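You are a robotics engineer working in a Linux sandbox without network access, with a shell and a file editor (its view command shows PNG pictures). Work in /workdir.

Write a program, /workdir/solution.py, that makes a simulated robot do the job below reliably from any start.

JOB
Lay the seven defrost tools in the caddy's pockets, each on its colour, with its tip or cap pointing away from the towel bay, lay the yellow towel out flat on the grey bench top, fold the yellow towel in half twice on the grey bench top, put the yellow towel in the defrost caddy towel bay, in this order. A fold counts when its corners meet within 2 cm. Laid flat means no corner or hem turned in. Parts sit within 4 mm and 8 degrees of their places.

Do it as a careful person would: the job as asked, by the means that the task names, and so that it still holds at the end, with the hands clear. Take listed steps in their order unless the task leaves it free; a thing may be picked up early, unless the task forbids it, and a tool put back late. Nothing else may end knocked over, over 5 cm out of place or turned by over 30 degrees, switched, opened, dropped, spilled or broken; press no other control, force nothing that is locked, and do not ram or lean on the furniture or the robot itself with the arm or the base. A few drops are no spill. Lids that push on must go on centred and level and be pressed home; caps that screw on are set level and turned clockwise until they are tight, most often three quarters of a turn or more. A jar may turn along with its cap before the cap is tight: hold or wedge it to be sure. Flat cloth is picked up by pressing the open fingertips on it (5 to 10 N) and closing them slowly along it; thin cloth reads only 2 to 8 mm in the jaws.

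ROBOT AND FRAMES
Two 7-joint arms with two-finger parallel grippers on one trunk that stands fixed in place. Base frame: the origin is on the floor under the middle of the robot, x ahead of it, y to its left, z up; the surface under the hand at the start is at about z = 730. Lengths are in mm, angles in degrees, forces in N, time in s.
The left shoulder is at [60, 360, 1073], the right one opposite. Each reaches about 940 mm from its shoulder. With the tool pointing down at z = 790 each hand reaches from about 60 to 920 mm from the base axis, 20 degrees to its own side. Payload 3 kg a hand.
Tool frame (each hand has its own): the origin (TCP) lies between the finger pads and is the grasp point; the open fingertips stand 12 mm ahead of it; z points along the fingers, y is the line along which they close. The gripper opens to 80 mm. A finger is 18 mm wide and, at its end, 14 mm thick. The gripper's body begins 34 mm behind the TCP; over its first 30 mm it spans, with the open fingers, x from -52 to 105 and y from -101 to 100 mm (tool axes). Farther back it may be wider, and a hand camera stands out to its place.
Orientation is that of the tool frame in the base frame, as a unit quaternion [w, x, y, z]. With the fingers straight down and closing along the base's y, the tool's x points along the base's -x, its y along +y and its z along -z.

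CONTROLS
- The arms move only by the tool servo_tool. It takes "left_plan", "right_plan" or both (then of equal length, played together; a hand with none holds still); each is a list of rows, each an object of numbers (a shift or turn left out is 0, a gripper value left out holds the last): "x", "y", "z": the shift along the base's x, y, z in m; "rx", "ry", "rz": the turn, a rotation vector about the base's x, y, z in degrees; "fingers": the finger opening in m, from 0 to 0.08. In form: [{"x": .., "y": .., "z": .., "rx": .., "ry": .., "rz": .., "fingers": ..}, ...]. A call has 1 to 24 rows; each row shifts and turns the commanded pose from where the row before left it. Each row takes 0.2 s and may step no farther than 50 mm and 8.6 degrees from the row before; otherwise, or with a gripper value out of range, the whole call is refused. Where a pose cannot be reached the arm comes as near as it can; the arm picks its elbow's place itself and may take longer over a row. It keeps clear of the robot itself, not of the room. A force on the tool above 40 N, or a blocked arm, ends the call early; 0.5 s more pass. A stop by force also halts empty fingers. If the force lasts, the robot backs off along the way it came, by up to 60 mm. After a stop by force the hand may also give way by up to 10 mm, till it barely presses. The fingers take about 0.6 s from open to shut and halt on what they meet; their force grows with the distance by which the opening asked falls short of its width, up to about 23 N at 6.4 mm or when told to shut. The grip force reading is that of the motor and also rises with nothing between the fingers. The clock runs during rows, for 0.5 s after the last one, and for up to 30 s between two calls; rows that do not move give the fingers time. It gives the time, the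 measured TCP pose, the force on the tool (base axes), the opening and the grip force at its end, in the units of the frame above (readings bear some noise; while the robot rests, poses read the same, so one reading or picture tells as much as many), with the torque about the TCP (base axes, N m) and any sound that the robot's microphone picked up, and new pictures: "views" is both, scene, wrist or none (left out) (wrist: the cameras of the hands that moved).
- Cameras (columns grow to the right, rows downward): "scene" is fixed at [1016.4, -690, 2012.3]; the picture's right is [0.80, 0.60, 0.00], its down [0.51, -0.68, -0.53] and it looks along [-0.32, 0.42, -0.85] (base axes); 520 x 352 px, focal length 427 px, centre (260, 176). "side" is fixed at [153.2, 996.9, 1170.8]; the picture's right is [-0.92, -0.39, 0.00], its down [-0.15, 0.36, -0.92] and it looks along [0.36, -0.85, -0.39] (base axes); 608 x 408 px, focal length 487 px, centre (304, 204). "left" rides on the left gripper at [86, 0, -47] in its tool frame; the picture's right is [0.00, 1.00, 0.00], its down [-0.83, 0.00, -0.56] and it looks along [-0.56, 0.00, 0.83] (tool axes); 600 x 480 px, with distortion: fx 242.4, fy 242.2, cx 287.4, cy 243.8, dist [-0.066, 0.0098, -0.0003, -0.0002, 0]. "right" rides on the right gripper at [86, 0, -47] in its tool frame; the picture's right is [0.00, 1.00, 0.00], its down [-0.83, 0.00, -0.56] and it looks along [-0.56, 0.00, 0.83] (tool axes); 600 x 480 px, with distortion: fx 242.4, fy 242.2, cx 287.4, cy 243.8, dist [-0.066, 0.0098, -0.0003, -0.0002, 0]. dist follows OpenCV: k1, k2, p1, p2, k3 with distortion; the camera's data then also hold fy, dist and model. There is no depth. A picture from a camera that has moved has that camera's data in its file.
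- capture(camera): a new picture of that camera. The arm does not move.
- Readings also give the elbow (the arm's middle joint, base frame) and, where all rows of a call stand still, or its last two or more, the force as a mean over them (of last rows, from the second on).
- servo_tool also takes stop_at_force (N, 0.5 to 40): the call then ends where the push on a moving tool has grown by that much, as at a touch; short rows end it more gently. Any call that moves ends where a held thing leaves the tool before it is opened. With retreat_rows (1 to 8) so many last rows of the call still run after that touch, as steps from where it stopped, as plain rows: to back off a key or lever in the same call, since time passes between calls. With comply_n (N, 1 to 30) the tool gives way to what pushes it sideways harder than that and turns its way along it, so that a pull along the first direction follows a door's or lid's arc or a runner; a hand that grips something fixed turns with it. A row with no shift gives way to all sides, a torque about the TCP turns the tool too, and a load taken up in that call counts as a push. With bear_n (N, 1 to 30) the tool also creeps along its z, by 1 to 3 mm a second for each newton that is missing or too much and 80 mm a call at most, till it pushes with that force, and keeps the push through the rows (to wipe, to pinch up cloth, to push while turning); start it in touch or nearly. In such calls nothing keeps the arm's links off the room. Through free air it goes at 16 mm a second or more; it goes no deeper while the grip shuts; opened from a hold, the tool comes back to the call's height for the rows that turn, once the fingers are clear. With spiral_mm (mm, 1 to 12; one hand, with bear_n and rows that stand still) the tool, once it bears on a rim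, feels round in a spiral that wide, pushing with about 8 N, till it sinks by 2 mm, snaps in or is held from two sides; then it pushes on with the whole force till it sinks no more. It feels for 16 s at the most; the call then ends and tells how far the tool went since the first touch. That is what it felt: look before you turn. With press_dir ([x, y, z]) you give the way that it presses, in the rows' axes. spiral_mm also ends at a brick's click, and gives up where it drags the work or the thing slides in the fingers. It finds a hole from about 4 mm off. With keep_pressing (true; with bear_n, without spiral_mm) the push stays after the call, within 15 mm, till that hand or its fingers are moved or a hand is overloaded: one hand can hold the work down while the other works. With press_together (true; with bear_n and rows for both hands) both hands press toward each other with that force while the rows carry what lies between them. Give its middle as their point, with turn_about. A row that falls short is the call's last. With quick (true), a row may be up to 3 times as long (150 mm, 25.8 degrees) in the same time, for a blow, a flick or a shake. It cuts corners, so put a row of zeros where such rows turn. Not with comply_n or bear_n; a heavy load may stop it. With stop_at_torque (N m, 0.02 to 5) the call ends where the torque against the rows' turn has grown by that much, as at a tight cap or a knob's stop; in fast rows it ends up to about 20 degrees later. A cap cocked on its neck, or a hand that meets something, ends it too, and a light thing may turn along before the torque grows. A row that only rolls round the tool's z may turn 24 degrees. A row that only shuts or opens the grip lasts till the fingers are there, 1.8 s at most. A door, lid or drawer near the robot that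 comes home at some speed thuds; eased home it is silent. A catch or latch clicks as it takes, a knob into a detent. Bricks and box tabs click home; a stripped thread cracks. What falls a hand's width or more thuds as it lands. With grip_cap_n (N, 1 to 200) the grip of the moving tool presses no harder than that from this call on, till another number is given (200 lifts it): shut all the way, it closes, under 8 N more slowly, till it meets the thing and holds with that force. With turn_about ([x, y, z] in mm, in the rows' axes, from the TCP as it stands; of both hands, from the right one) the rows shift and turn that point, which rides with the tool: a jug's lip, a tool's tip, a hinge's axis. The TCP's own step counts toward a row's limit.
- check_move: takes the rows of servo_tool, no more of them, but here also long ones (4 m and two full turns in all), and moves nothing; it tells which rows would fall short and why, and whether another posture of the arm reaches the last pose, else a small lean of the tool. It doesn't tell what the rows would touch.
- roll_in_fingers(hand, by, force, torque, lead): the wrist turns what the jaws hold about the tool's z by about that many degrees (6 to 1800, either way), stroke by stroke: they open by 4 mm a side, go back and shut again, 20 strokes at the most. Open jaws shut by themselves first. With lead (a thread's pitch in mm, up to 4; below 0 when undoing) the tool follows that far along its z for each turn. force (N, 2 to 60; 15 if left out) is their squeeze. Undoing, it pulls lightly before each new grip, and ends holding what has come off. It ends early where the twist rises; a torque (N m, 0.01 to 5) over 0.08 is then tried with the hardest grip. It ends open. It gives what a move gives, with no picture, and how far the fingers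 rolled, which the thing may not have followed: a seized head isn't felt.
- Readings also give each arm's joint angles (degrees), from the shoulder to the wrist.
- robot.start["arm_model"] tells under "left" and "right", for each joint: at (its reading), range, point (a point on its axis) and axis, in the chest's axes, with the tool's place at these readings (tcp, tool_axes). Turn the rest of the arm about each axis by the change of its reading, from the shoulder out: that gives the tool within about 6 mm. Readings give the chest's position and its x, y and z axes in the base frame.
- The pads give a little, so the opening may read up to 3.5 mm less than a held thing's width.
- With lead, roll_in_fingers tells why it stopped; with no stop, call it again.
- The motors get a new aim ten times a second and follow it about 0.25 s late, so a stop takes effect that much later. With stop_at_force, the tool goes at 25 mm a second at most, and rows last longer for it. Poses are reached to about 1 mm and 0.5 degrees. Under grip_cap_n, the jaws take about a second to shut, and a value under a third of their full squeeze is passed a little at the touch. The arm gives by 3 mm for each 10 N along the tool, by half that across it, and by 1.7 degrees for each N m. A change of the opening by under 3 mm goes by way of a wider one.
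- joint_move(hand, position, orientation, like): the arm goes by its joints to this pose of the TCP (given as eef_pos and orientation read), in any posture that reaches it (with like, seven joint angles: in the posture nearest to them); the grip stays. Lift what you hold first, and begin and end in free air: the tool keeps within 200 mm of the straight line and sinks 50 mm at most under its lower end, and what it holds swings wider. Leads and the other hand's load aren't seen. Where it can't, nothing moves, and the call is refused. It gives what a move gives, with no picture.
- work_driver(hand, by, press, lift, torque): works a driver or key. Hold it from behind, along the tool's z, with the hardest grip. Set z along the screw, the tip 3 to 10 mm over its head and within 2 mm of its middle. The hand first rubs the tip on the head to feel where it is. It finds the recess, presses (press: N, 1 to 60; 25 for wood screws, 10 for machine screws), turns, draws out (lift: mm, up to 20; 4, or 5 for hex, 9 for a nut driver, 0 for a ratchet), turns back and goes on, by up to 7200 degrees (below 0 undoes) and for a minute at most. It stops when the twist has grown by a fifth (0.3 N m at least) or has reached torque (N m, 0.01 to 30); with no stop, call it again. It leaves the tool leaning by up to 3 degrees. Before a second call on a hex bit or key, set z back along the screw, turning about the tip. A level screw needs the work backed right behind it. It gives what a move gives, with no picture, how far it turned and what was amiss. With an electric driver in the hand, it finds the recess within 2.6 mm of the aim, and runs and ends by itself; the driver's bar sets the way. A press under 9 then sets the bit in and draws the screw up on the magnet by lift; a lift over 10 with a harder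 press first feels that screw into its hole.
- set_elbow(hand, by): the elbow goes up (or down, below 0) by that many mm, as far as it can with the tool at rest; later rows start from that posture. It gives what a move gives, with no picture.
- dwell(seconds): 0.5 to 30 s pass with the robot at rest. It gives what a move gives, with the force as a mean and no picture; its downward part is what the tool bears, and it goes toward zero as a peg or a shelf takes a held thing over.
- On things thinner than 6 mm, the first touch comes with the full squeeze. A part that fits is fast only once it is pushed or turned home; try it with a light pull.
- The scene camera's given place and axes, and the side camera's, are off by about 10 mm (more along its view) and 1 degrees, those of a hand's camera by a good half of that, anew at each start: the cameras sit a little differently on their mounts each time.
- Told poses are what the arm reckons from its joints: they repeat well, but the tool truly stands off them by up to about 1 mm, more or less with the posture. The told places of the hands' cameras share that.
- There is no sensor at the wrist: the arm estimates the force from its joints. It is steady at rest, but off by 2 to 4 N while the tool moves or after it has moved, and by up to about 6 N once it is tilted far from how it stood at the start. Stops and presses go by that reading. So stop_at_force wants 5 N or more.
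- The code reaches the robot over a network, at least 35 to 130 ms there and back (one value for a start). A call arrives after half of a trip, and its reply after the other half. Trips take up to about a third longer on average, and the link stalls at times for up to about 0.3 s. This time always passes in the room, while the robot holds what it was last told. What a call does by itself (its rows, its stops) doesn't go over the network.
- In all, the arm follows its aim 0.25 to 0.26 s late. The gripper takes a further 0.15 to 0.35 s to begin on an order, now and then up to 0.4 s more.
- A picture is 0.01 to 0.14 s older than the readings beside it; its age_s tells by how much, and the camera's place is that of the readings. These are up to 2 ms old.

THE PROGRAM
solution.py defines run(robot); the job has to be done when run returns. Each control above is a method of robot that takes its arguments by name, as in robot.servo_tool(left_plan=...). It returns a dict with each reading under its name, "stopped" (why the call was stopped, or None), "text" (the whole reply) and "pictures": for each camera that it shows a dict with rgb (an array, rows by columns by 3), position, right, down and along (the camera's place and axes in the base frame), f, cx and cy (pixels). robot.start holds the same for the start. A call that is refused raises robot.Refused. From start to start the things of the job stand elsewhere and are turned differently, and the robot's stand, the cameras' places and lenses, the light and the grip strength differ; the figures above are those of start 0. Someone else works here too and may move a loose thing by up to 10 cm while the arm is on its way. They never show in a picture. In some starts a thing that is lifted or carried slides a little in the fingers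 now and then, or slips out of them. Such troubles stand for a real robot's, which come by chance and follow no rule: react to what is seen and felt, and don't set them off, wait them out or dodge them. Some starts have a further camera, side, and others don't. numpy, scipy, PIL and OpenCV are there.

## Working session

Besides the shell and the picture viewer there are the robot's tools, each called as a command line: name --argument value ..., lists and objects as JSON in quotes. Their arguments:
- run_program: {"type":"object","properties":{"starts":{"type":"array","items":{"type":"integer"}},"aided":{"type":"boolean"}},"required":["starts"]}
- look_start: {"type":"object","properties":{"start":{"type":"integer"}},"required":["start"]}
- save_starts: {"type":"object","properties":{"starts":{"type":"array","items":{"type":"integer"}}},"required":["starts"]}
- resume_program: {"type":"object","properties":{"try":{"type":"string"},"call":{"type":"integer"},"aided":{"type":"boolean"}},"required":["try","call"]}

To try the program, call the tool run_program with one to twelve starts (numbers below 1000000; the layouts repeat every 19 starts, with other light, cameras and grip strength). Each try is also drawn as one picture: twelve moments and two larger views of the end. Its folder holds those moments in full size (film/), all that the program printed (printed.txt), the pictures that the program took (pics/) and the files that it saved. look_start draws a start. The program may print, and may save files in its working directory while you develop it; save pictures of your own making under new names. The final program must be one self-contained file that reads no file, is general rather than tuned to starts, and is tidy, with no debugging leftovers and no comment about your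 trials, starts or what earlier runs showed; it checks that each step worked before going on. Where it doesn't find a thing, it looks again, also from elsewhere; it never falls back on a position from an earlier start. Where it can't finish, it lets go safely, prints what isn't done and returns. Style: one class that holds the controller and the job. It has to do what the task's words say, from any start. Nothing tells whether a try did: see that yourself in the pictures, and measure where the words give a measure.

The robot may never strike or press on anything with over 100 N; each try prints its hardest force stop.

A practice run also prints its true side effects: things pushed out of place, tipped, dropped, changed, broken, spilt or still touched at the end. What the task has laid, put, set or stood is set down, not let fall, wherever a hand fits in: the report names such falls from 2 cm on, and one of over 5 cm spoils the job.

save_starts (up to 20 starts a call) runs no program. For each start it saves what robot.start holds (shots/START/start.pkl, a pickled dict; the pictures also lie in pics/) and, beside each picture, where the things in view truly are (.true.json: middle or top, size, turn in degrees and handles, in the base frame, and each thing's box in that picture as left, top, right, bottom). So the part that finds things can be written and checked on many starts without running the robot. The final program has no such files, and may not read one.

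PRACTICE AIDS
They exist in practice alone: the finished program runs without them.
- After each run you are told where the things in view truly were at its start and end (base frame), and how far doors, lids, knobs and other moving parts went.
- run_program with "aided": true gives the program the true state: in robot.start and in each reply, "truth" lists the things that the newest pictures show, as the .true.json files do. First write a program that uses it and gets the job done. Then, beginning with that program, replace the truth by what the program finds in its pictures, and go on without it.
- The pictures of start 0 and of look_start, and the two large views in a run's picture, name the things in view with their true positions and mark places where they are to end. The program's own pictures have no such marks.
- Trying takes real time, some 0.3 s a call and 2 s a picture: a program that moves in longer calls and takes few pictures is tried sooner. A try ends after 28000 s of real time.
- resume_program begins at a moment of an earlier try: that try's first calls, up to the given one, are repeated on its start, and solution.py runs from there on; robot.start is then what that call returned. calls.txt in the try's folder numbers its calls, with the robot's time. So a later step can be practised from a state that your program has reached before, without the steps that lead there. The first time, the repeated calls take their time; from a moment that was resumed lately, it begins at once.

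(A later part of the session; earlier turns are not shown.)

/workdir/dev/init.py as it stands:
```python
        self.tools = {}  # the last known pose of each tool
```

```bash
cd /workdir; ls; ls dev; wc -l dev/{core,toolconst,shapes,init,see,seetools,tools,cloth,fold,build,harness}.py; cat dev/build.py; cat dev/core.py
```

```text
dev
pics
runs
shots
solution.py
start0
__pycache__
bench.py
build.py
cal1.pkl
cloth.py
core.py
counter
cs.py
e1.py
e2.py
e3.py
e4.py
e5.py
fold.py
harness.py
init.py
job.py
lg.sh
lib.py
m1.png
m2.png
mont.py
see.py
seetools.py
shapes.py
show.py
showm.py
sol.sh
summ.py
t1.py
t10.py
t11.py
t12.py
t13.py
t14.py
t15.py
t16.py
t17.py
t2.py
t3.py
t4.py
t5.py
t6.py
t7.py
t8.py
t9.py
toolconst.py
tools.py
vs.py
  307 dev/core.py
   14 dev/toolconst.py
   42 dev/shapes.py
    1 dev/init.py
  110 dev/see.py
  204 dev/seetools.py
  253 dev/tools.py
  383 dev/cloth.py
   81 dev/fold.py
    8 dev/build.py
   64 dev/harness.py
 1467 total
import sys,os
d='/workdir/dev/'
rd=lambda n:open(d+n).read() if os.path.exists(d+n) else ''
s=rd('core.py').replace('#TOOLCONST\n',rd('toolconst.py')).replace('#SHAPES\n',rd('shapes.py')).replace('        #INIT\n',rd('init.py'))
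for n in ('see.py','seetools.py','tools.py','cloth.py','fold.py','main.py'):
    if rd(n): s+='\n'+rd(n)
open(d+'job.py','w').write(s)
if len(sys.argv)>1: open('/workdir/solution.py','w').write(s)
"""Packs the defrost caddy: seven tools into their pockets, then the towel, laid flat and folded twice."""
import cv2
import numpy as np
from scipy.optimize import least_squares
from scipy.spatial.transform import Rotation

HANDS = ("left", "right")
SHOULDER = {"left": np.array([60.0, 360.0, 1073.0]), "right": np.array([60.0, -360.0, 1073.0])}
# How far a hand can turn about the vertical, counted from the line from its shoulder.
WRIST_TURN = {"left": (-198.0, 108.0), "right": (-108.0, 198.0)}
REACH, TUCKED = 700.0, 195.0  # most and least from shoulder to wrist
TIP = 12.0  # fingertips ahead of the TCP
CAMERA_AT = np.array([86.0, 0.0, -47.0])
CAMERA_LEAN = 34.2
UP = np.array([0.0, 0.0, 1.0])
BENCH = 730.0

TOWEL_LONG, TOWEL_SHORT, CLOTH = 400.0, 300.0, 4.0
HEM_GRIP = (14.0, 28.0)  # a long hem is pinched this far in from the hem and from the side
#TOOLCONST


class Trouble(Exception):
    """A step did not go as planned."""


def turn(axis, degrees):
    """Rotation matrix about an axis, given as a letter or a vector."""
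    axis = np.eye(3)["xyz".index(axis)] if isinstance(axis, str) else unit(axis)
    return Rotation.from_rotvec(axis * np.radians(degrees)).as_matrix()


def down(yaw=0.0, pitch=0.0):
    """Hand pointing down; its camera looks toward yaw, and more steeply with a positive pitch."""
    return turn("z", yaw) @ turn("y", pitch) @ np.diag([-1.0, 1.0, -1.0])


def unit(v):
    v = np.asarray(v, float)
    return v / max(np.linalg.norm(v), 1e-9)


def heading(v):
    return float(np.degrees(np.arctan2(v[1], v[0])))


def toward(degrees):
    return np.array([np.cos(np.radians(degrees)), np.sin(np.radians(degrees))])


def wrap(degrees, period=360.0):
    return (degrees + period / 2) % period - period / 2


def at(xy, z):
    return np.array([xy[0], xy[1], z], float)


def cross2(a, b):
    return a[..., 0] * b[..., 1] - a[..., 1] * b[..., 0]


def angle_between(a, b):
    return float(np.degrees(np.arccos(np.clip(unit(a) @ unit(b), -1, 1))))
#SHAPES


class DefrostJob:
    def __init__(self, robot):
        self.robot = robot
        self.state = robot.start
        self.mount = {hand: np.zeros(6) for hand in HANDS}
        self.caddy = None
        #INIT

    # ------------------------------------------------------------------ arms

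    def position(self, hand):
        return np.array(self.state[hand + "_eef_pos"], float)

    def rotation(self, hand):
        w, x, y, z = self.state[hand + "_orientation"]
        return Rotation.from_quat([x, y, z, w]).as_matrix()

    def opening(self, hand):
        return self.state[hand + "_opening"]

    def force(self, hand):
        return np.array(self.state[hand + "_contact_force"], float)

    @staticmethod
    def stretch(hand, position, rotation):
        """Distance from the shoulder to the wrist with the tool at this pose."""
        axis = rotation[:, 2]
        offset = position - 207.0 * axis - SHOULDER[hand]
        along = offset @ axis
        return float(np.hypot(along, np.linalg.norm(offset - along * axis) - 88.0))

    def within_reach(self, hand, position, rotation, most=40.0):
        """The rotation, leant toward the shoulder or away from it by as much as the arm needs."""
        axis = np.cross(position - SHOULDER[hand], UP)
        way = 1.0 if self.stretch(hand, position, rotation) > REACH else -1.0
        for lean in np.arange(0.0, most + 1.0, 2.0):
            leant = turn(axis, way * lean) @ rotation
            if TUCKED <= self.stretch(hand, position, leant) <= REACH:
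                break
        return leant

    @staticmethod
    def wrist_turn(hand, position, yaw):
        """The wrist's turn for this yaw, taken in the 360 degrees around the middle of its range."""
        middle = sum(WRIST_TURN[hand]) / 2
        return middle + wrap(yaw - heading(position[:2] - SHOULDER[hand][:2]) - middle)

    def wrist_room(self, hand, position, yaw):
        low, high = WRIST_TURN[hand]
        value = self.wrist_turn(hand, position, yaw)
        return min(value - low, high - value)

    def unwind(self, hand, position, rotation):
        """Splits a rotation into a lean and a yaw that does not jump within the wrist's range."""
        swing = np.cross(-UP, rotation[:, 2])
        lean = unit(swing) * np.arccos(np.clip(-rotation[2, 2], -1, 1))
        upright = Rotation.from_rotvec(-lean).as_matrix() @ rotation
        yaw = heading(-upright[:, 0])
        return lean, self.wrist_turn(hand, position, yaw) + heading(position - SHOULDER[hand])

    def between(self, hand, start, end, share):
        """A pose on the way between two, turning the way that the wrist can."""
        (lean0, yaw0), (lean1, yaw1) = self.unwind(hand, *start), self.unwind(hand, *end)
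        lean = Rotation.from_rotvec(lean0 + (lean1 - lean0) * share).as_matrix()
        return start[0] + (end[0] - start[0]) * share, lean @ down(yaw0 + (yaw1 - yaw0) * share)

    def servo(self, **arguments):
        self.state = self.robot.servo_tool(**arguments)
        return self.state["stopped"]

    def travel(self, paths, step=45.0, fingers=None, settle=0, **options):
        """Moves one or both hands through lists of (position, rotation); returns why it stopped, if it did."""
        poses = {hand: (self.position(hand), self.rotation(hand)) for hand in paths}
        plans = {hand: [] for hand in paths}
        for index in range(len(next(iter(paths.values())))):
            ends, count = {}, 1
            for hand, path in paths.items():
                position, rotation = path[index]
                ends[hand] = (np.asarray(position, float), poses[hand][1] if rotation is None else rotation)
                if rotation is not None and self.stretch(hand, *ends[hand]) < TUCKED - 15.0:
                    raise Trouble(f"a place is too near the {hand} shoulder")
                (lean0, yaw0), (lean1, yaw1) = self.unwind(hand, *poses[hand]), self.unwind(hand, *ends[hand])
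                swing = np.degrees(np.linalg.norm(lean1 - lean0))
                degrees = min(swing + abs(yaw1 - yaw0), 1.25 * np.hypot(swing, yaw1 - yaw0))
                distance = np.linalg.norm(ends[hand][0] - poses[hand][0])
                count = max(count, int(np.ceil(max(distance / step, degrees / 8.3))))
            for hand in paths:
                before = poses[hand]
                for row in range(1, count + 1):
                    after = self.between(hand, poses[hand], ends[hand], row / count)
                    spin = Rotation.from_matrix(after[1] @ before[1].T).as_rotvec(degrees=True)
                    spin *= min(1.0, 8.55 / max(np.linalg.norm(spin), 1e-9))
                    values = np.concatenate([(after[0] - before[0]) / 1000.0, spin])
                    plans[hand].append(dict(zip(("x", "y", "z", "rx", "ry", "rz"), values.tolist())))
                    before = after
            poses = ends
        for plan in plans.values():
            plan.extend({} for _ in range(settle))
            if fingers is not None:
                plan[0]["fingers"] = float(np.clip(fingers, 0.0, 80.0)) / 1000.0
        for first in range(0, len(next(iter(plans.values()))), 24):
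            stopped = self.servo(**{hand + "_plan": plan[first:first + 24] for hand, plan in plans.items()}, **options)
            if stopped:
                return stopped
        return None

    def follow(self, paths, tolerance=12.0, **options):
        """Like travel, but a stop or a pose that is not reached is trouble."""
        stopped = self.travel(paths, **options)
        if stopped:
            raise Trouble(stopped)
        for hand, path in paths.items():
            if np.linalg.norm(self.position(hand) - path[-1][0]) > tolerance:
                raise Trouble(f"the {hand} hand did not get to its place")

    def move(self, hand, position, rotation=None, **options):
        self.follow({hand: [(position, rotation)]}, **options)

    def hop(self, hand, position, rotation, clearance=130.0, **options):
        """Goes to a pose by way of a safe height over the bench."""
        here, path = self.position(hand), []
        level = BENCH + clearance
        if np.linalg.norm((position - here)[:2]) > 25.0 or angle_between(rotation[:, 1], self.rotation(hand)[:, 1]) > 10:
            if here[2] < level - 5.0:
                path.append((at(here, level), None))
            if position[2] < level - 5.0:
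                path.append((at(position, level), rotation))
        self.follow({hand: path + [(position, rotation)]}, **options)

    def set_fingers(self, hands, width, **options):
        return self.servo(**{hand + "_plan": [{"fingers": float(width) / 1000.0}] for hand in hands}, **options)

    def park(self, hand):
        side = 1.0 if hand == "left" else -1.0
        place = np.array([420.0, 440.0 * side, 1040.0])
        if np.linalg.norm(self.position(hand) - place) > 20.0:
            self.hop(hand, place, down(0.0), clearance=220.0, tolerance=60.0)
        self.straighten(hand)

    def straighten(self, hand):
        """Brings a raised arm whose shoulder or elbow has drifted round back to its plain posture."""
        side = -1.0 if hand == "left" else 1.0
        bearing = side * heading(self.position(hand) - SHOULDER[hand])
        joints = self.state[hand + "_joint angles"]
        if abs(joints[0] - bearing) > 45.0 or abs(joints[2]) > 45.0:
            try:
                self.state = self.robot.joint_move(
                    hand=hand, position=list(self.state[hand + "_eef_pos"]), orientation=list(self.state[hand + "_orientation"]),
                    like=[bearing, 0.0, 0.0, 110.0, 0.0, 70.0, bearing])
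            except self.robot.Refused:
                self.state = self.robot.set_elbow(hand=hand, by=200.0)

    # --------------------------------------------------------------- cameras

    def photograph(self, hand):
        """A picture of a hand's camera, with the hand's pose and opening."""
        reply = self.robot.capture(camera=hand)
        if hand + "_eef_pos" in reply:
            self.state = {**self.state, **reply}
        return self.as_view(hand, reply["pictures"][hand])

    def as_view(self, hand, picture):
        axes = np.array([picture["right"], picture["down"], picture["along"]], float).T
        return {"hand": hand, "rgb": np.asarray(picture["rgb"]), "place": np.array(picture["position"], float),
                "axes": Rotation.from_matrix(axes).as_matrix(),
                "focal": np.array([picture["f"], picture.get("fy", picture["f"])], float),
                "centre": np.array([picture["cx"], picture["cy"]], float),
                "dist": np.array(picture.get("dist", np.zeros(5)), float),
                "tcp": self.position(hand), "tool": self.rotation(hand), "opening": self.opening(hand)}

    def camera(self, view, mount=None):
        """The camera's place and axes, corrected for how it sits on its mount."""
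        mount = self.mount[view["hand"]] if mount is None else mount
        axes = view["axes"] @ Rotation.from_rotvec(mount[3:], degrees=True).as_matrix()
        return view["place"] + view["axes"] @ mount[:3], axes

    def project(self, view, points, mount=None):
        """Pixels of points in the base frame; points that the lens cannot see land far outside."""
        place, axes = self.camera(view, mount)
        local = (np.asarray(points, float) - place) @ axes
        depth = np.maximum(local[..., 2], 1e-3)
        x, y = local[..., 0] / depth, local[..., 1] / depth
        k1, k2, p1, p2, k3 = view["dist"]
        r2 = np.minimum(x * x + y * y, 4.0)
        radial = 1 + r2 * (k1 + r2 * (k2 + r2 * k3))
        seen = np.stack([x * radial + 2 * p1 * x * y + p2 * (r2 + 2 * x * x),
                         y * radial + 2 * p2 * x * y + p1 * (r2 + 2 * y * y)], -1)
        return np.clip(seen * view["focal"] + view["centre"] - 0.5, -4000.0, 4000.0)

    def on_plane(self, view, pixels, z):
        """Where the rays through these pixels meet a level plane."""
        matrix = np.array([[view["focal"][0], 0, view["centre"][0] - 0.5],
                           [0, view["focal"][1], view["centre"][1] - 0.5], [0, 0, 1]])
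        flat = cv2.undistortPoints(np.asarray(pixels, float).reshape(-1, 1, 2), matrix, view["dist"])[:, 0]
        place, axes = self.camera(view)
        rays = np.column_stack([flat, np.ones(len(flat))]) @ axes.T
        return place + rays * ((z - place[2]) / np.minimum(rays[:, 2], -0.05))[:, None]

    def unblocked(self, view):
        """Mask of the pixels that the hand's own fingers and body do not cover."""
        mask = np.full(view["rgb"].shape[:2], 255, np.uint8)
        gap = view["opening"] / 2
        for side in (-1.0, 1.0):
            for z0, z1, inner, outer, half in ((13.0, -13.0, -1.0, 16.0, 11.0), (-11.0, -36.0, 4.0, 33.0, 13.0)):
                box = [(x, side * (gap + y), z) for x in (-half, half) for y in (inner, outer) for z in (z0, z1)]
                pixels = self.project(view, view["tcp"] + np.array(box) @ view["tool"].T)
                cv2.fillConvexPoly(mask, cv2.convexHull(np.round(pixels).astype(np.int32)), 0)
        rim = np.array([(24.0, y, -33.0) for y in np.linspace(-90.0, 90.0, 13)])
        pixels = self.project(view, view["tcp"] + rim @ view["tool"].T)
        mask[int(pixels[:, 1].min()):] = 0
        mask[:2] = mask[:, :2] = mask[:, -2:] = 0
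        return cv2.erode(mask, np.ones((7, 7), np.uint8))

    def from_above(self, view, image, low, size, scale, z):
        """An image of the view, redrawn on a level plane: rows run along x and columns along y from low."""
        rows, columns = np.mgrid[0:int(size[0] / scale), 0:int(size[1] / scale)]
        points = np.stack([low[0] + rows * scale, low[1] + columns * scale, np.full(rows.shape, float(z))], -1)
        pixels = self.project(view, points).astype(np.float32)
        return cv2.remap(image, pixels[..., 0], pixels[..., 1], cv2.INTER_LINEAR)

    def viewpoint(self, hand, target, height, yaw=0.0, pitch=20.0, ahead=16.0):
        """A pose within reach from which the target shows clear of the fingers, as steeply as may be."""
        for pitch in np.arange(pitch, -31.0, -5.0):
            rotation = down(yaw, pitch)
            back = height * np.tan(np.radians(CAMERA_LEAN - ahead - pitch))
            position = at(target[:2] - back * toward(yaw), BENCH + height) - rotation @ CAMERA_AT
            if self.stretch(hand, position, rotation) <= REACH - 10.0:
                break
        return position, rotation

    def look(self, hand, target, height, yaw=0.0, pitch=20.0, ahead=16.0):
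        position, rotation = self.viewpoint(hand, np.asarray(target, float), height, yaw, pitch, ahead)
        self.hop(hand, position, rotation, fingers=80.0, tolerance=80.0, settle=1)
        return self.photograph(hand)

    def in_caddy(self, points):
        """Base coordinates of points given in the caddy's frame, whose x runs from the bay to the pockets."""
        points = np.asarray(points, float)
        size = points.shape[-1]
        return points @ turn("z", self.caddy[2])[:size, :size].T + at(self.caddy, BENCH)[:size]
```

```bash
cd /workdir; cat dev/toolconst.py dev/shapes.py dev/init.py; cat dev/seetools.py
```

```text
# The caddy, in its own frame: x runs from the towel bay to the pockets.
RIM, POCKET_FLOOR, POCKET_MARGIN = 754.0, 746.7, 2.6
BAY_CENTRE, BAY_SIZE, BAY_FLOOR = (-72.0, 0.0), (190.0, 252.0), 734.0
# Each pocket's centre, the length and width of its coloured floor, and that colour.
POCKETS = {
    "seal wax stick": (99.5, -114.8, 80.0, 24.0, (235, 125, 40)),
    "probe thermometer": (99.5, -71.4, 110.0, 28.0, (215, 35, 45)),
    "door wedge": (63.5, -29.0, 50.0, 22.0, (25, 75, 220)),
    "drain bung": (130.5, -29.0, 60.0, 22.0, (18, 20, 28)),
    "de-icer spray": (99.5, 16.6, 100.0, 34.0, (225, 228, 235)),
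    "seal brush": (99.5, 60.3, 120.0, 18.0, (25, 150, 70)),
    "frost scraper": (99.5, 106.7, 120.0, 40.0, (240, 220, 60)),
}


def block(start, end, width, height, bevel=2.5):
    """Corners of a box with bevelled edges that lies along x on the plane z = 0."""
    half = np.array([end - start, width, height]) / 2
    signs = np.array(list(np.ndindex(2, 2, 2))) * 2 - 1
    return np.vstack([signs * (half - bevel * (1 - axis)) for axis in np.eye(3)]) + ((start + end) / 2, 0, height / 2)


def taper(*sections):
    """Corners of a body given by its cross sections (x, width, bottom, top)."""
    return np.array([(x, side * width / 2, z) for x, width, *levels in sections for side in (-1, 1) for z in levels], float)


# Each tool's convex parts with their colours, the body first. The tool lies on z = 0 and its tip points along x.
SHAPES = {
    "door wedge": [("blue", taper((-25, 22, 0, 24), (-7.5, 22, 0, 24), (25, 22, 0, 5)))],
    "drain bung": [("black", block(-30, -2, 22, 22)), ("black", block(-2, 30, 13.5, 13.5))],
    "de-icer spray": [("white", block(-50, 22, 34, 22)), ("blue", block(22, 50, 20.5, 18)),
                      ("blue", taper((-39.5, 15.5, 22), (11, 15.5, 22)))],
    "probe thermometer": [("red", block(-55, 3, 28, 20)), ("black", block(3, 55, 10, 10)),
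                          ("white", taper((-22, 20.5, 20), (-9.5, 20.5, 20)))],
    "seal wax stick": [("orange", block(-40, 8, 24, 20)), ("white", block(8, 40, 24, 20))],
    "seal brush": [("green", block(-60, 60, 18, 16)), ("white", taper((16, 14, 16, 30), (56, 14, 16, 30)))],
    "frost scraper": [("yellow", block(-60, 12, 22, 20)), ("yellow", taper((12, 22, 0, 16), (60, 40, 0, 2)))],
}
LABEL = 3  # a third part is a printed label
# Each colour's hue, how far it may stray, and the saturation that tells it from the surroundings.
HUES = {"red": (347.0, 17.0, 0.32), "orange": (21.0, 16.0, 0.34), "yellow": (57.0, 20.0, 0.3),
        "green": (138.0, 24.0, 0.46), "blue": (226.0, 20.0, 0.69)}
SEARCH_ORDER = ("probe thermometer", "de-icer spray", "seal wax stick", "seal brush", "frost scraper", "door wedge",
                "drain bung")
# Where along each tool the fingers may go, and how many mm of room each place is worth less than the best.
GRIPS = {
    "door wedge": ((-10, 0), (-15, 0.5), (-4, 1)),
    "drain bung": ((-14, 0), (-20, 0.8), (-8, 0.8), (12, 4)),
    "de-icer spray": ((-10, 0), (-20, 0.5), (2, 0.5), (-30, 1.5), (12, 1.5), (-42, 3), (36, 3)),
    "probe thermometer": ((-18, 0), (-9, 0.5), (-28, 0.5), (-38, 1.5), (-47, 3)),
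    "seal wax stick": ((-4, 0), (-14, 0.5), (20, 1), (-24, 1.5), (-32, 2.5), (31, 2.5)),
    "seal brush": ((0, 0), (-12, 0.5), (-24, 1), (-36, 2), (-50, 3), (30, 2), (48, 3)),
    "frost scraper": ((-6, 0), (-16, 0.5), (-28, 1), (-40, 2), (-50, 3)),
}
        self.tools = {}  # the last known pose of each tool
    # ----------------------------------------------------- seeing the tools

    def colour_map(self, view, colour):
        """How surely each pixel has this colour, from 0 to 1; "clear" marks what the hand does not cover."""
        maps = view.setdefault("maps", {})
        if not maps:
            rgb = maps["rgb"] = cv2.GaussianBlur(view["rgb"].astype(np.float32), (0, 0), 0.7)
            maps["hue"], _, maps["value"] = cv2.split(cv2.cvtColor(rgb, cv2.COLOR_RGB2HSV))
            maps["saturation"] = (maps["value"] - rgb.min(2)) / (maps["value"] + 8.0)
            maps["clear"] = (self.unblocked(view) > 0).astype(np.float32)
        if colour not in maps:
            value, saturation = maps["value"], maps["saturation"]
            if colour in HUES:
                hue, stray, least = HUES[colour]
                terms = [(stray - np.abs(wrap(maps["hue"] - hue))) / 8.0, (saturation - least) / 0.16, (value - 12.0) / 10.0]
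            elif colour == "black":
                ground = cv2.morphologyEx(value, cv2.MORPH_CLOSE, np.ones((101, 101), np.uint8))
                terms = [(0.47 - value / (ground + 4.0)) / 0.2, (75.0 - value) / 30.0, (34.0 - saturation * value) / 16.0]
            else:
                limit = np.where(np.abs(maps["hue"] - 220.0) < 25.0, 52.0, 12.0 + 0.09 * value)
                terms = [(limit - saturation * value) / 16.0, (value - 30.0) / 30.0]
            maps[colour] = np.prod([np.clip(0.5 + term, 0.0, 1.0) for term in terms], axis=0)
        return maps[colour]

    def draw_tool(self, view, name, pose):
        """An image that numbers the tool's parts from 1 where they show, and each part's outline as corners and pixels."""
        place, rotation = pose
        shapes = [corners for _, corners in SHAPES[name]]
        eye = (self.camera(view)[0] - place) @ rotation
        body = shapes[0].max(0) - 0.1
        order = [1] + [2 * np.any((part.min(0) > body) & (eye > part.min(0))) for part in shapes[1:]]
        pixels = self.project(view, np.vstack(shapes) @ rotation.T + place).astype(np.float32)
        pixels = np.split(pixels, np.cumsum([len(part) for part in shapes]))
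        image, outlines = np.zeros(view["rgb"].shape[:2], np.uint8), {}
        for index in np.argsort(order, kind="stable"):
            hull = cv2.convexHull(pixels[index], returnPoints=False)[:, 0]
            cv2.fillConvexPoly(image, np.round(8 * pixels[index][hull]).astype(np.int32), int(index) + 1, shift=3)
            outlines[index] = (shapes[index][hull], pixels[index][hull])
        return image, outlines

    def colour_match(self, views, name, pose):
        """How well the colours agree inside the tool's outline: as a sum over the pixels, and as a share of them."""
        total, hits, count = 0.0, 0.0, 1.0
        for view in views:
            image, _ = self.draw_tool(view, name, pose)
            x, y, width, height = cv2.boundingRect(image)
            window = np.s_[y:y + height, x:x + width]
            for number, (colour, _) in enumerate(SHAPES[name], 1):
                inside = (image[window] == number) * self.colour_map(view, "clear")[window]
                agree = self.colour_map(view, SHAPES[name][0][0] if number == LABEL else colour)[window]
                found = (inside * (np.minimum(1.5 * (1.0 - agree), 1.0) if number == LABEL else agree)).sum()
                total += found - inside.sum() * (0.8 if colour == "white" or number == LABEL else 0.4)
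                hits, count = hits + found, count + inside.sum()
        return total, hits / count

    def tool_edges(self, view, name, pose, reach):
        """Points on the tool's outline, the directions across it, how far off the picture's edge lies and how clear it is."""
        image, outlines = self.draw_tool(view, name, pose)
        colours = np.array([""] + [colour for colour, _ in SHAPES[name]])
        steps = np.arange(-reach - 3.0, reach + 3.01, 0.5)
        found = [(np.zeros((0, 3)), np.zeros((0, 2)), np.zeros(0), np.zeros(0))]
        for index, (corners, pixels) in outlines.items():
            sides = np.roll(pixels, -1, 0) - pixels
            lengths = np.maximum(np.linalg.norm(sides, axis=1), 1e-3)
            marks = np.interp(np.arange(0.0, min(lengths.sum(), 2000.0), 3.0), np.append(0.0, np.cumsum(lengths)),
                              np.arange(len(sides) + 1))
            side = np.minimum(marks.astype(int), len(sides) - 1)
            points = corners[side] + (marks - side)[:, None] * (np.roll(corners, -1, 0) - corners)[side]
            across = (sides[:, ::-1] * (1.0, -1.0) / lengths[:, None])[side]
            centres = self.project(view, points @ pose[1].T + pose[0])
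            lines = (centres[:, None] + steps[:, None] * across[:, None]).astype(np.float32)

            def sample(picture, mode=cv2.INTER_LINEAR):
                return cv2.remap(picture, lines[..., 0], lines[..., 1], mode)

            colour, middle = colours[index + 1], len(steps) // 2
            numbers = sample(image, cv2.INTER_NEAREST)
            shown = (numbers[:, middle - 3] == index + 1) & (colours[numbers[:, middle + 4]] != colour)
            shown &= sample(self.colour_map(view, "clear")).min(1) > 0.5
            if colour == "black":
                shown &= ~self.in_pocket(self.on_plane(view, lines[:, middle + 4], RIM), name, POCKET_MARGIN + 0.5)
            own, rgb = sample(self.colour_map(view, colour)), sample(self.colour_map(view, "rgb"))
            rgb = np.sqrt(rgb + 8.0)
            slope = np.linalg.norm(rgb[:, 8:-4] - rgb[:, 4:-8], axis=2)
            inner, outer = own[:, :-12], own[:, 12:]
            if index + 1 == LABEL:
                body = sample(self.colour_map(view, colours[1]))
                clarity = slope * np.maximum(body[:, 12:] - body[:, :-12], 0.0) ** 0.5
            elif colour == "white":
                clarity = slope * inner
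            elif colour == "black":
                clarity = np.maximum((rgb[:, 8:-4] - rgb[:, 4:-8]).sum(2), 0.0) * 0.6 * inner ** 0.5
            else:
                clarity = slope * np.maximum(inner - outer, 0.0) ** 0.5
            best = (clarity * (1.0 - 0.3 * (steps[6:-6] / reach) ** 2)).argmax(1)
            rows, near = np.arange(len(best))[:, None], np.clip(best[:, None] + np.arange(-2, 3), 0, slope.shape[1] - 1)
            offsets = (steps[6:-6][near] * slope[rows, near] ** 3).sum(1) / (slope[rows, near] ** 3 + 1e-9).sum(1)
            clarity = np.clip(clarity[rows[:, 0], best] - 0.25, 0.0, 1.0)
            found.append((points[shown], across[shown], offsets[shown], clarity[shown]))
        return [np.concatenate(column) for column in zip(*found)]

    def fit_tool(self, views, name, pose, reaches=(10.0, 7.0, 5.0, 3.0, 2.0), spread=(20.0, 20.0, 8.0, 8.0, 8.0, 20.0)):
        """Moves a pose till the tool's outline lies on the edges in the views; also gives the share of it that does.

        The spread says how far the pose may be off: shifts along and turns about the tool's axes.
        """
        def shifted(base, change):
            return base[0] + base[1] @ change[:3], base[1] @ Rotation.from_rotvec(change[3:], degrees=True).as_matrix()

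        total, stiffness, share = np.zeros(6), 25.0 / np.square(spread), 0.0
        for reach in reaches:
            poses = [shifted(pose, change) for change in np.eye(7, 6, -1) * 0.1]
            slopes, offsets, clarity = [], [], []
            for view in views:
                points, across, *edges = self.tool_edges(view, name, pose, reach)
                pixels = self.project(view, np.array([points @ rotation.T + place for place, rotation in poses]))
                slopes.append(((pixels[1:] - pixels[0]) * across).sum(2).T / 0.1)
                offsets.append(edges[0])
                clarity.append(edges[1])
            slopes, offsets, clarity = (np.concatenate(column) for column in (slopes, offsets, clarity))
            if clarity.sum() < 10.0:
                return pose, 0.0
            change = np.zeros(6)
            for scale in (reach, reach / 2, max(reach / 4, 0.8), max(reach / 6, 0.8)):
                weights = clarity / (1.0 + ((offsets - slopes @ change) / scale) ** 2)
                change = np.linalg.solve((slopes.T * weights) @ slopes + np.diag(stiffness),
                                         (slopes.T * weights) @ offsets - stiffness * total)
            pose, total = shifted(pose, change), total + change
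            share = float(np.mean(clarity * np.exp(-0.5 * (offsets - slopes @ change) ** 2)))
        return pose, share

    def colour_patches(self, views, colour, low, size, hidden):
        """Middles of the patches of a colour at the tools' height on which the views agree, likeliest first."""
        hits, seen, scale = 0.0, 0.0, 2.0
        for view in views:
            clear = self.colour_map(view, "clear")
            free = np.prod([clear] + [cv2.dilate(self.draw_tool(view, *tool)[0], np.ones((7, 7), np.uint8)) == 0
                                      for tool in hidden], axis=0).astype(np.float32)
            both = self.from_above(view, np.dstack([self.colour_map(view, colour) * free, clear]), low, size, scale, BENCH + 17)
            hits, seen = hits + both[..., 0], seen + both[..., 1]
        evidence = cv2.GaussianBlur(hits / np.maximum(seen, min(len(views), 2.0)), (0, 0), 1.2)
        count, labels = cv2.connectedComponents((evidence > 0.56).astype(np.uint8))
        patches = []
        for cells in (np.argwhere(labels == label) for label in range(1, count)):
            middle, sides, _ = cv2.minAreaRect(cells.astype(np.float32))
            if len(cells) >= 20 and max(sides) * scale < 170.0:
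                middle = low + scale * np.array(middle)
                patches.append((self.over_pockets(middle), -min(len(cells), 200), -evidence[tuple(cells.T)].mean(), middle))
        return [patch[-1] for patch in sorted(patches, key=lambda patch: patch[:3])]

    def in_pocket(self, points, name, margin):
        x, y, length, width, _ = POCKETS[name]
        local = (points[:, :2] - self.caddy[:2]) @ turn("z", self.caddy[2])[:2, :2] - (x, y)
        return np.all(np.abs(local) < np.array([length, width]) / 2 + margin, axis=1)

    def over_pockets(self, xy):
        x, y = turn("z", -self.caddy[2])[:2, :2] @ (xy[:2] - self.caddy[:2])
        return bool(30.0 < x < 170.0 and abs(y) < 132.0)

    @staticmethod
    def middle_of(name, pose=(np.zeros(3), np.eye(3))):
        return pose[0] + pose[1][:, 2] * SHAPES[name][0][1][:, 2].max() / 2

    def pose_at(self, views, name, patch):
        """The tool's likeliest pose at a patch of its colour, and a score for it, which is over 1 for a clear sight."""
        colour, anchor = next(part for part in SHAPES[name] if part[0] != "white")
        anchor = anchor[:, 0].mean() * (SHAPES[name][-1][0] != colour or name == "de-icer spray")
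        level = (POCKET_FLOOR if self.over_pockets(patch) else BENCH + 4.0) + self.middle_of(name)[2]

        def slid(yaw, roll=0):
            rotation = turn("z", yaw) @ turn("x", roll)
            poses = [(at(patch - (anchor + shift) * toward(yaw), level) - rotation @ self.middle_of(name), rotation)
                     for shift in (-21.0, -10.0, 0.0, 10.0)]
            return max(((self.colour_match(views, name, pose)[0], pose) for pose in poses), key=lambda found: found[0])

        matches = {yaw: slid(yaw)[0] for yaw in range(0, 360, 15)}
        first = max(matches, key=matches.get)
        second = max((yaw for yaw in matches if abs(wrap(yaw - first)) > 140), key=matches.get)
        best = (None, 0.0)
        for yaw in (first, second):
            for roll in (0, 90, -90, 180):
                pose = slid(yaw, roll)[1]
                for reaches in ((12.0, 9.0, 6.0), (5.0, 3.0, 2.0)):
                    pose, share = self.fit_tool(views, name, pose, reaches)
                tilt = angle_between(pose[1][:, 2], UP)
                score = share + self.colour_match(views, name, pose)[1] - 0.4 - 0.05 * round(tilt / 90.0)
                lowest = (np.vstack([part for _, part in SHAPES[name]]) @ pose[1][2]).min() + pose[0][2]
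                if score > best[1] and abs(wrap(tilt, 90.0)) < 36.0 and level - 18.0 < lowest + self.middle_of(name)[2] < RIM + 35:
                    best = (pose, score)
        return best

    def find_tool(self, views, name, low, size):
        """Searches a part of the bench in these views; gives the tool's pose or None."""
        colour = next(colour for colour, _ in SHAPES[name] if colour != "white")
        hidden = [(other, pose) for other, pose in self.tools.items()
                  if other != name and any(colour == part[0] for part in SHAPES[other])]
        best, least = None, 0.8
        for patch in self.colour_patches(views, colour, np.asarray(low, float), size, hidden)[:6]:
            pose, score = self.pose_at(views, name, patch)
            if score > least + (0.12 if self.over_pockets(patch) else 0.0):
                best, least = pose, score
            if least > 1.2:
                break
        return best
```

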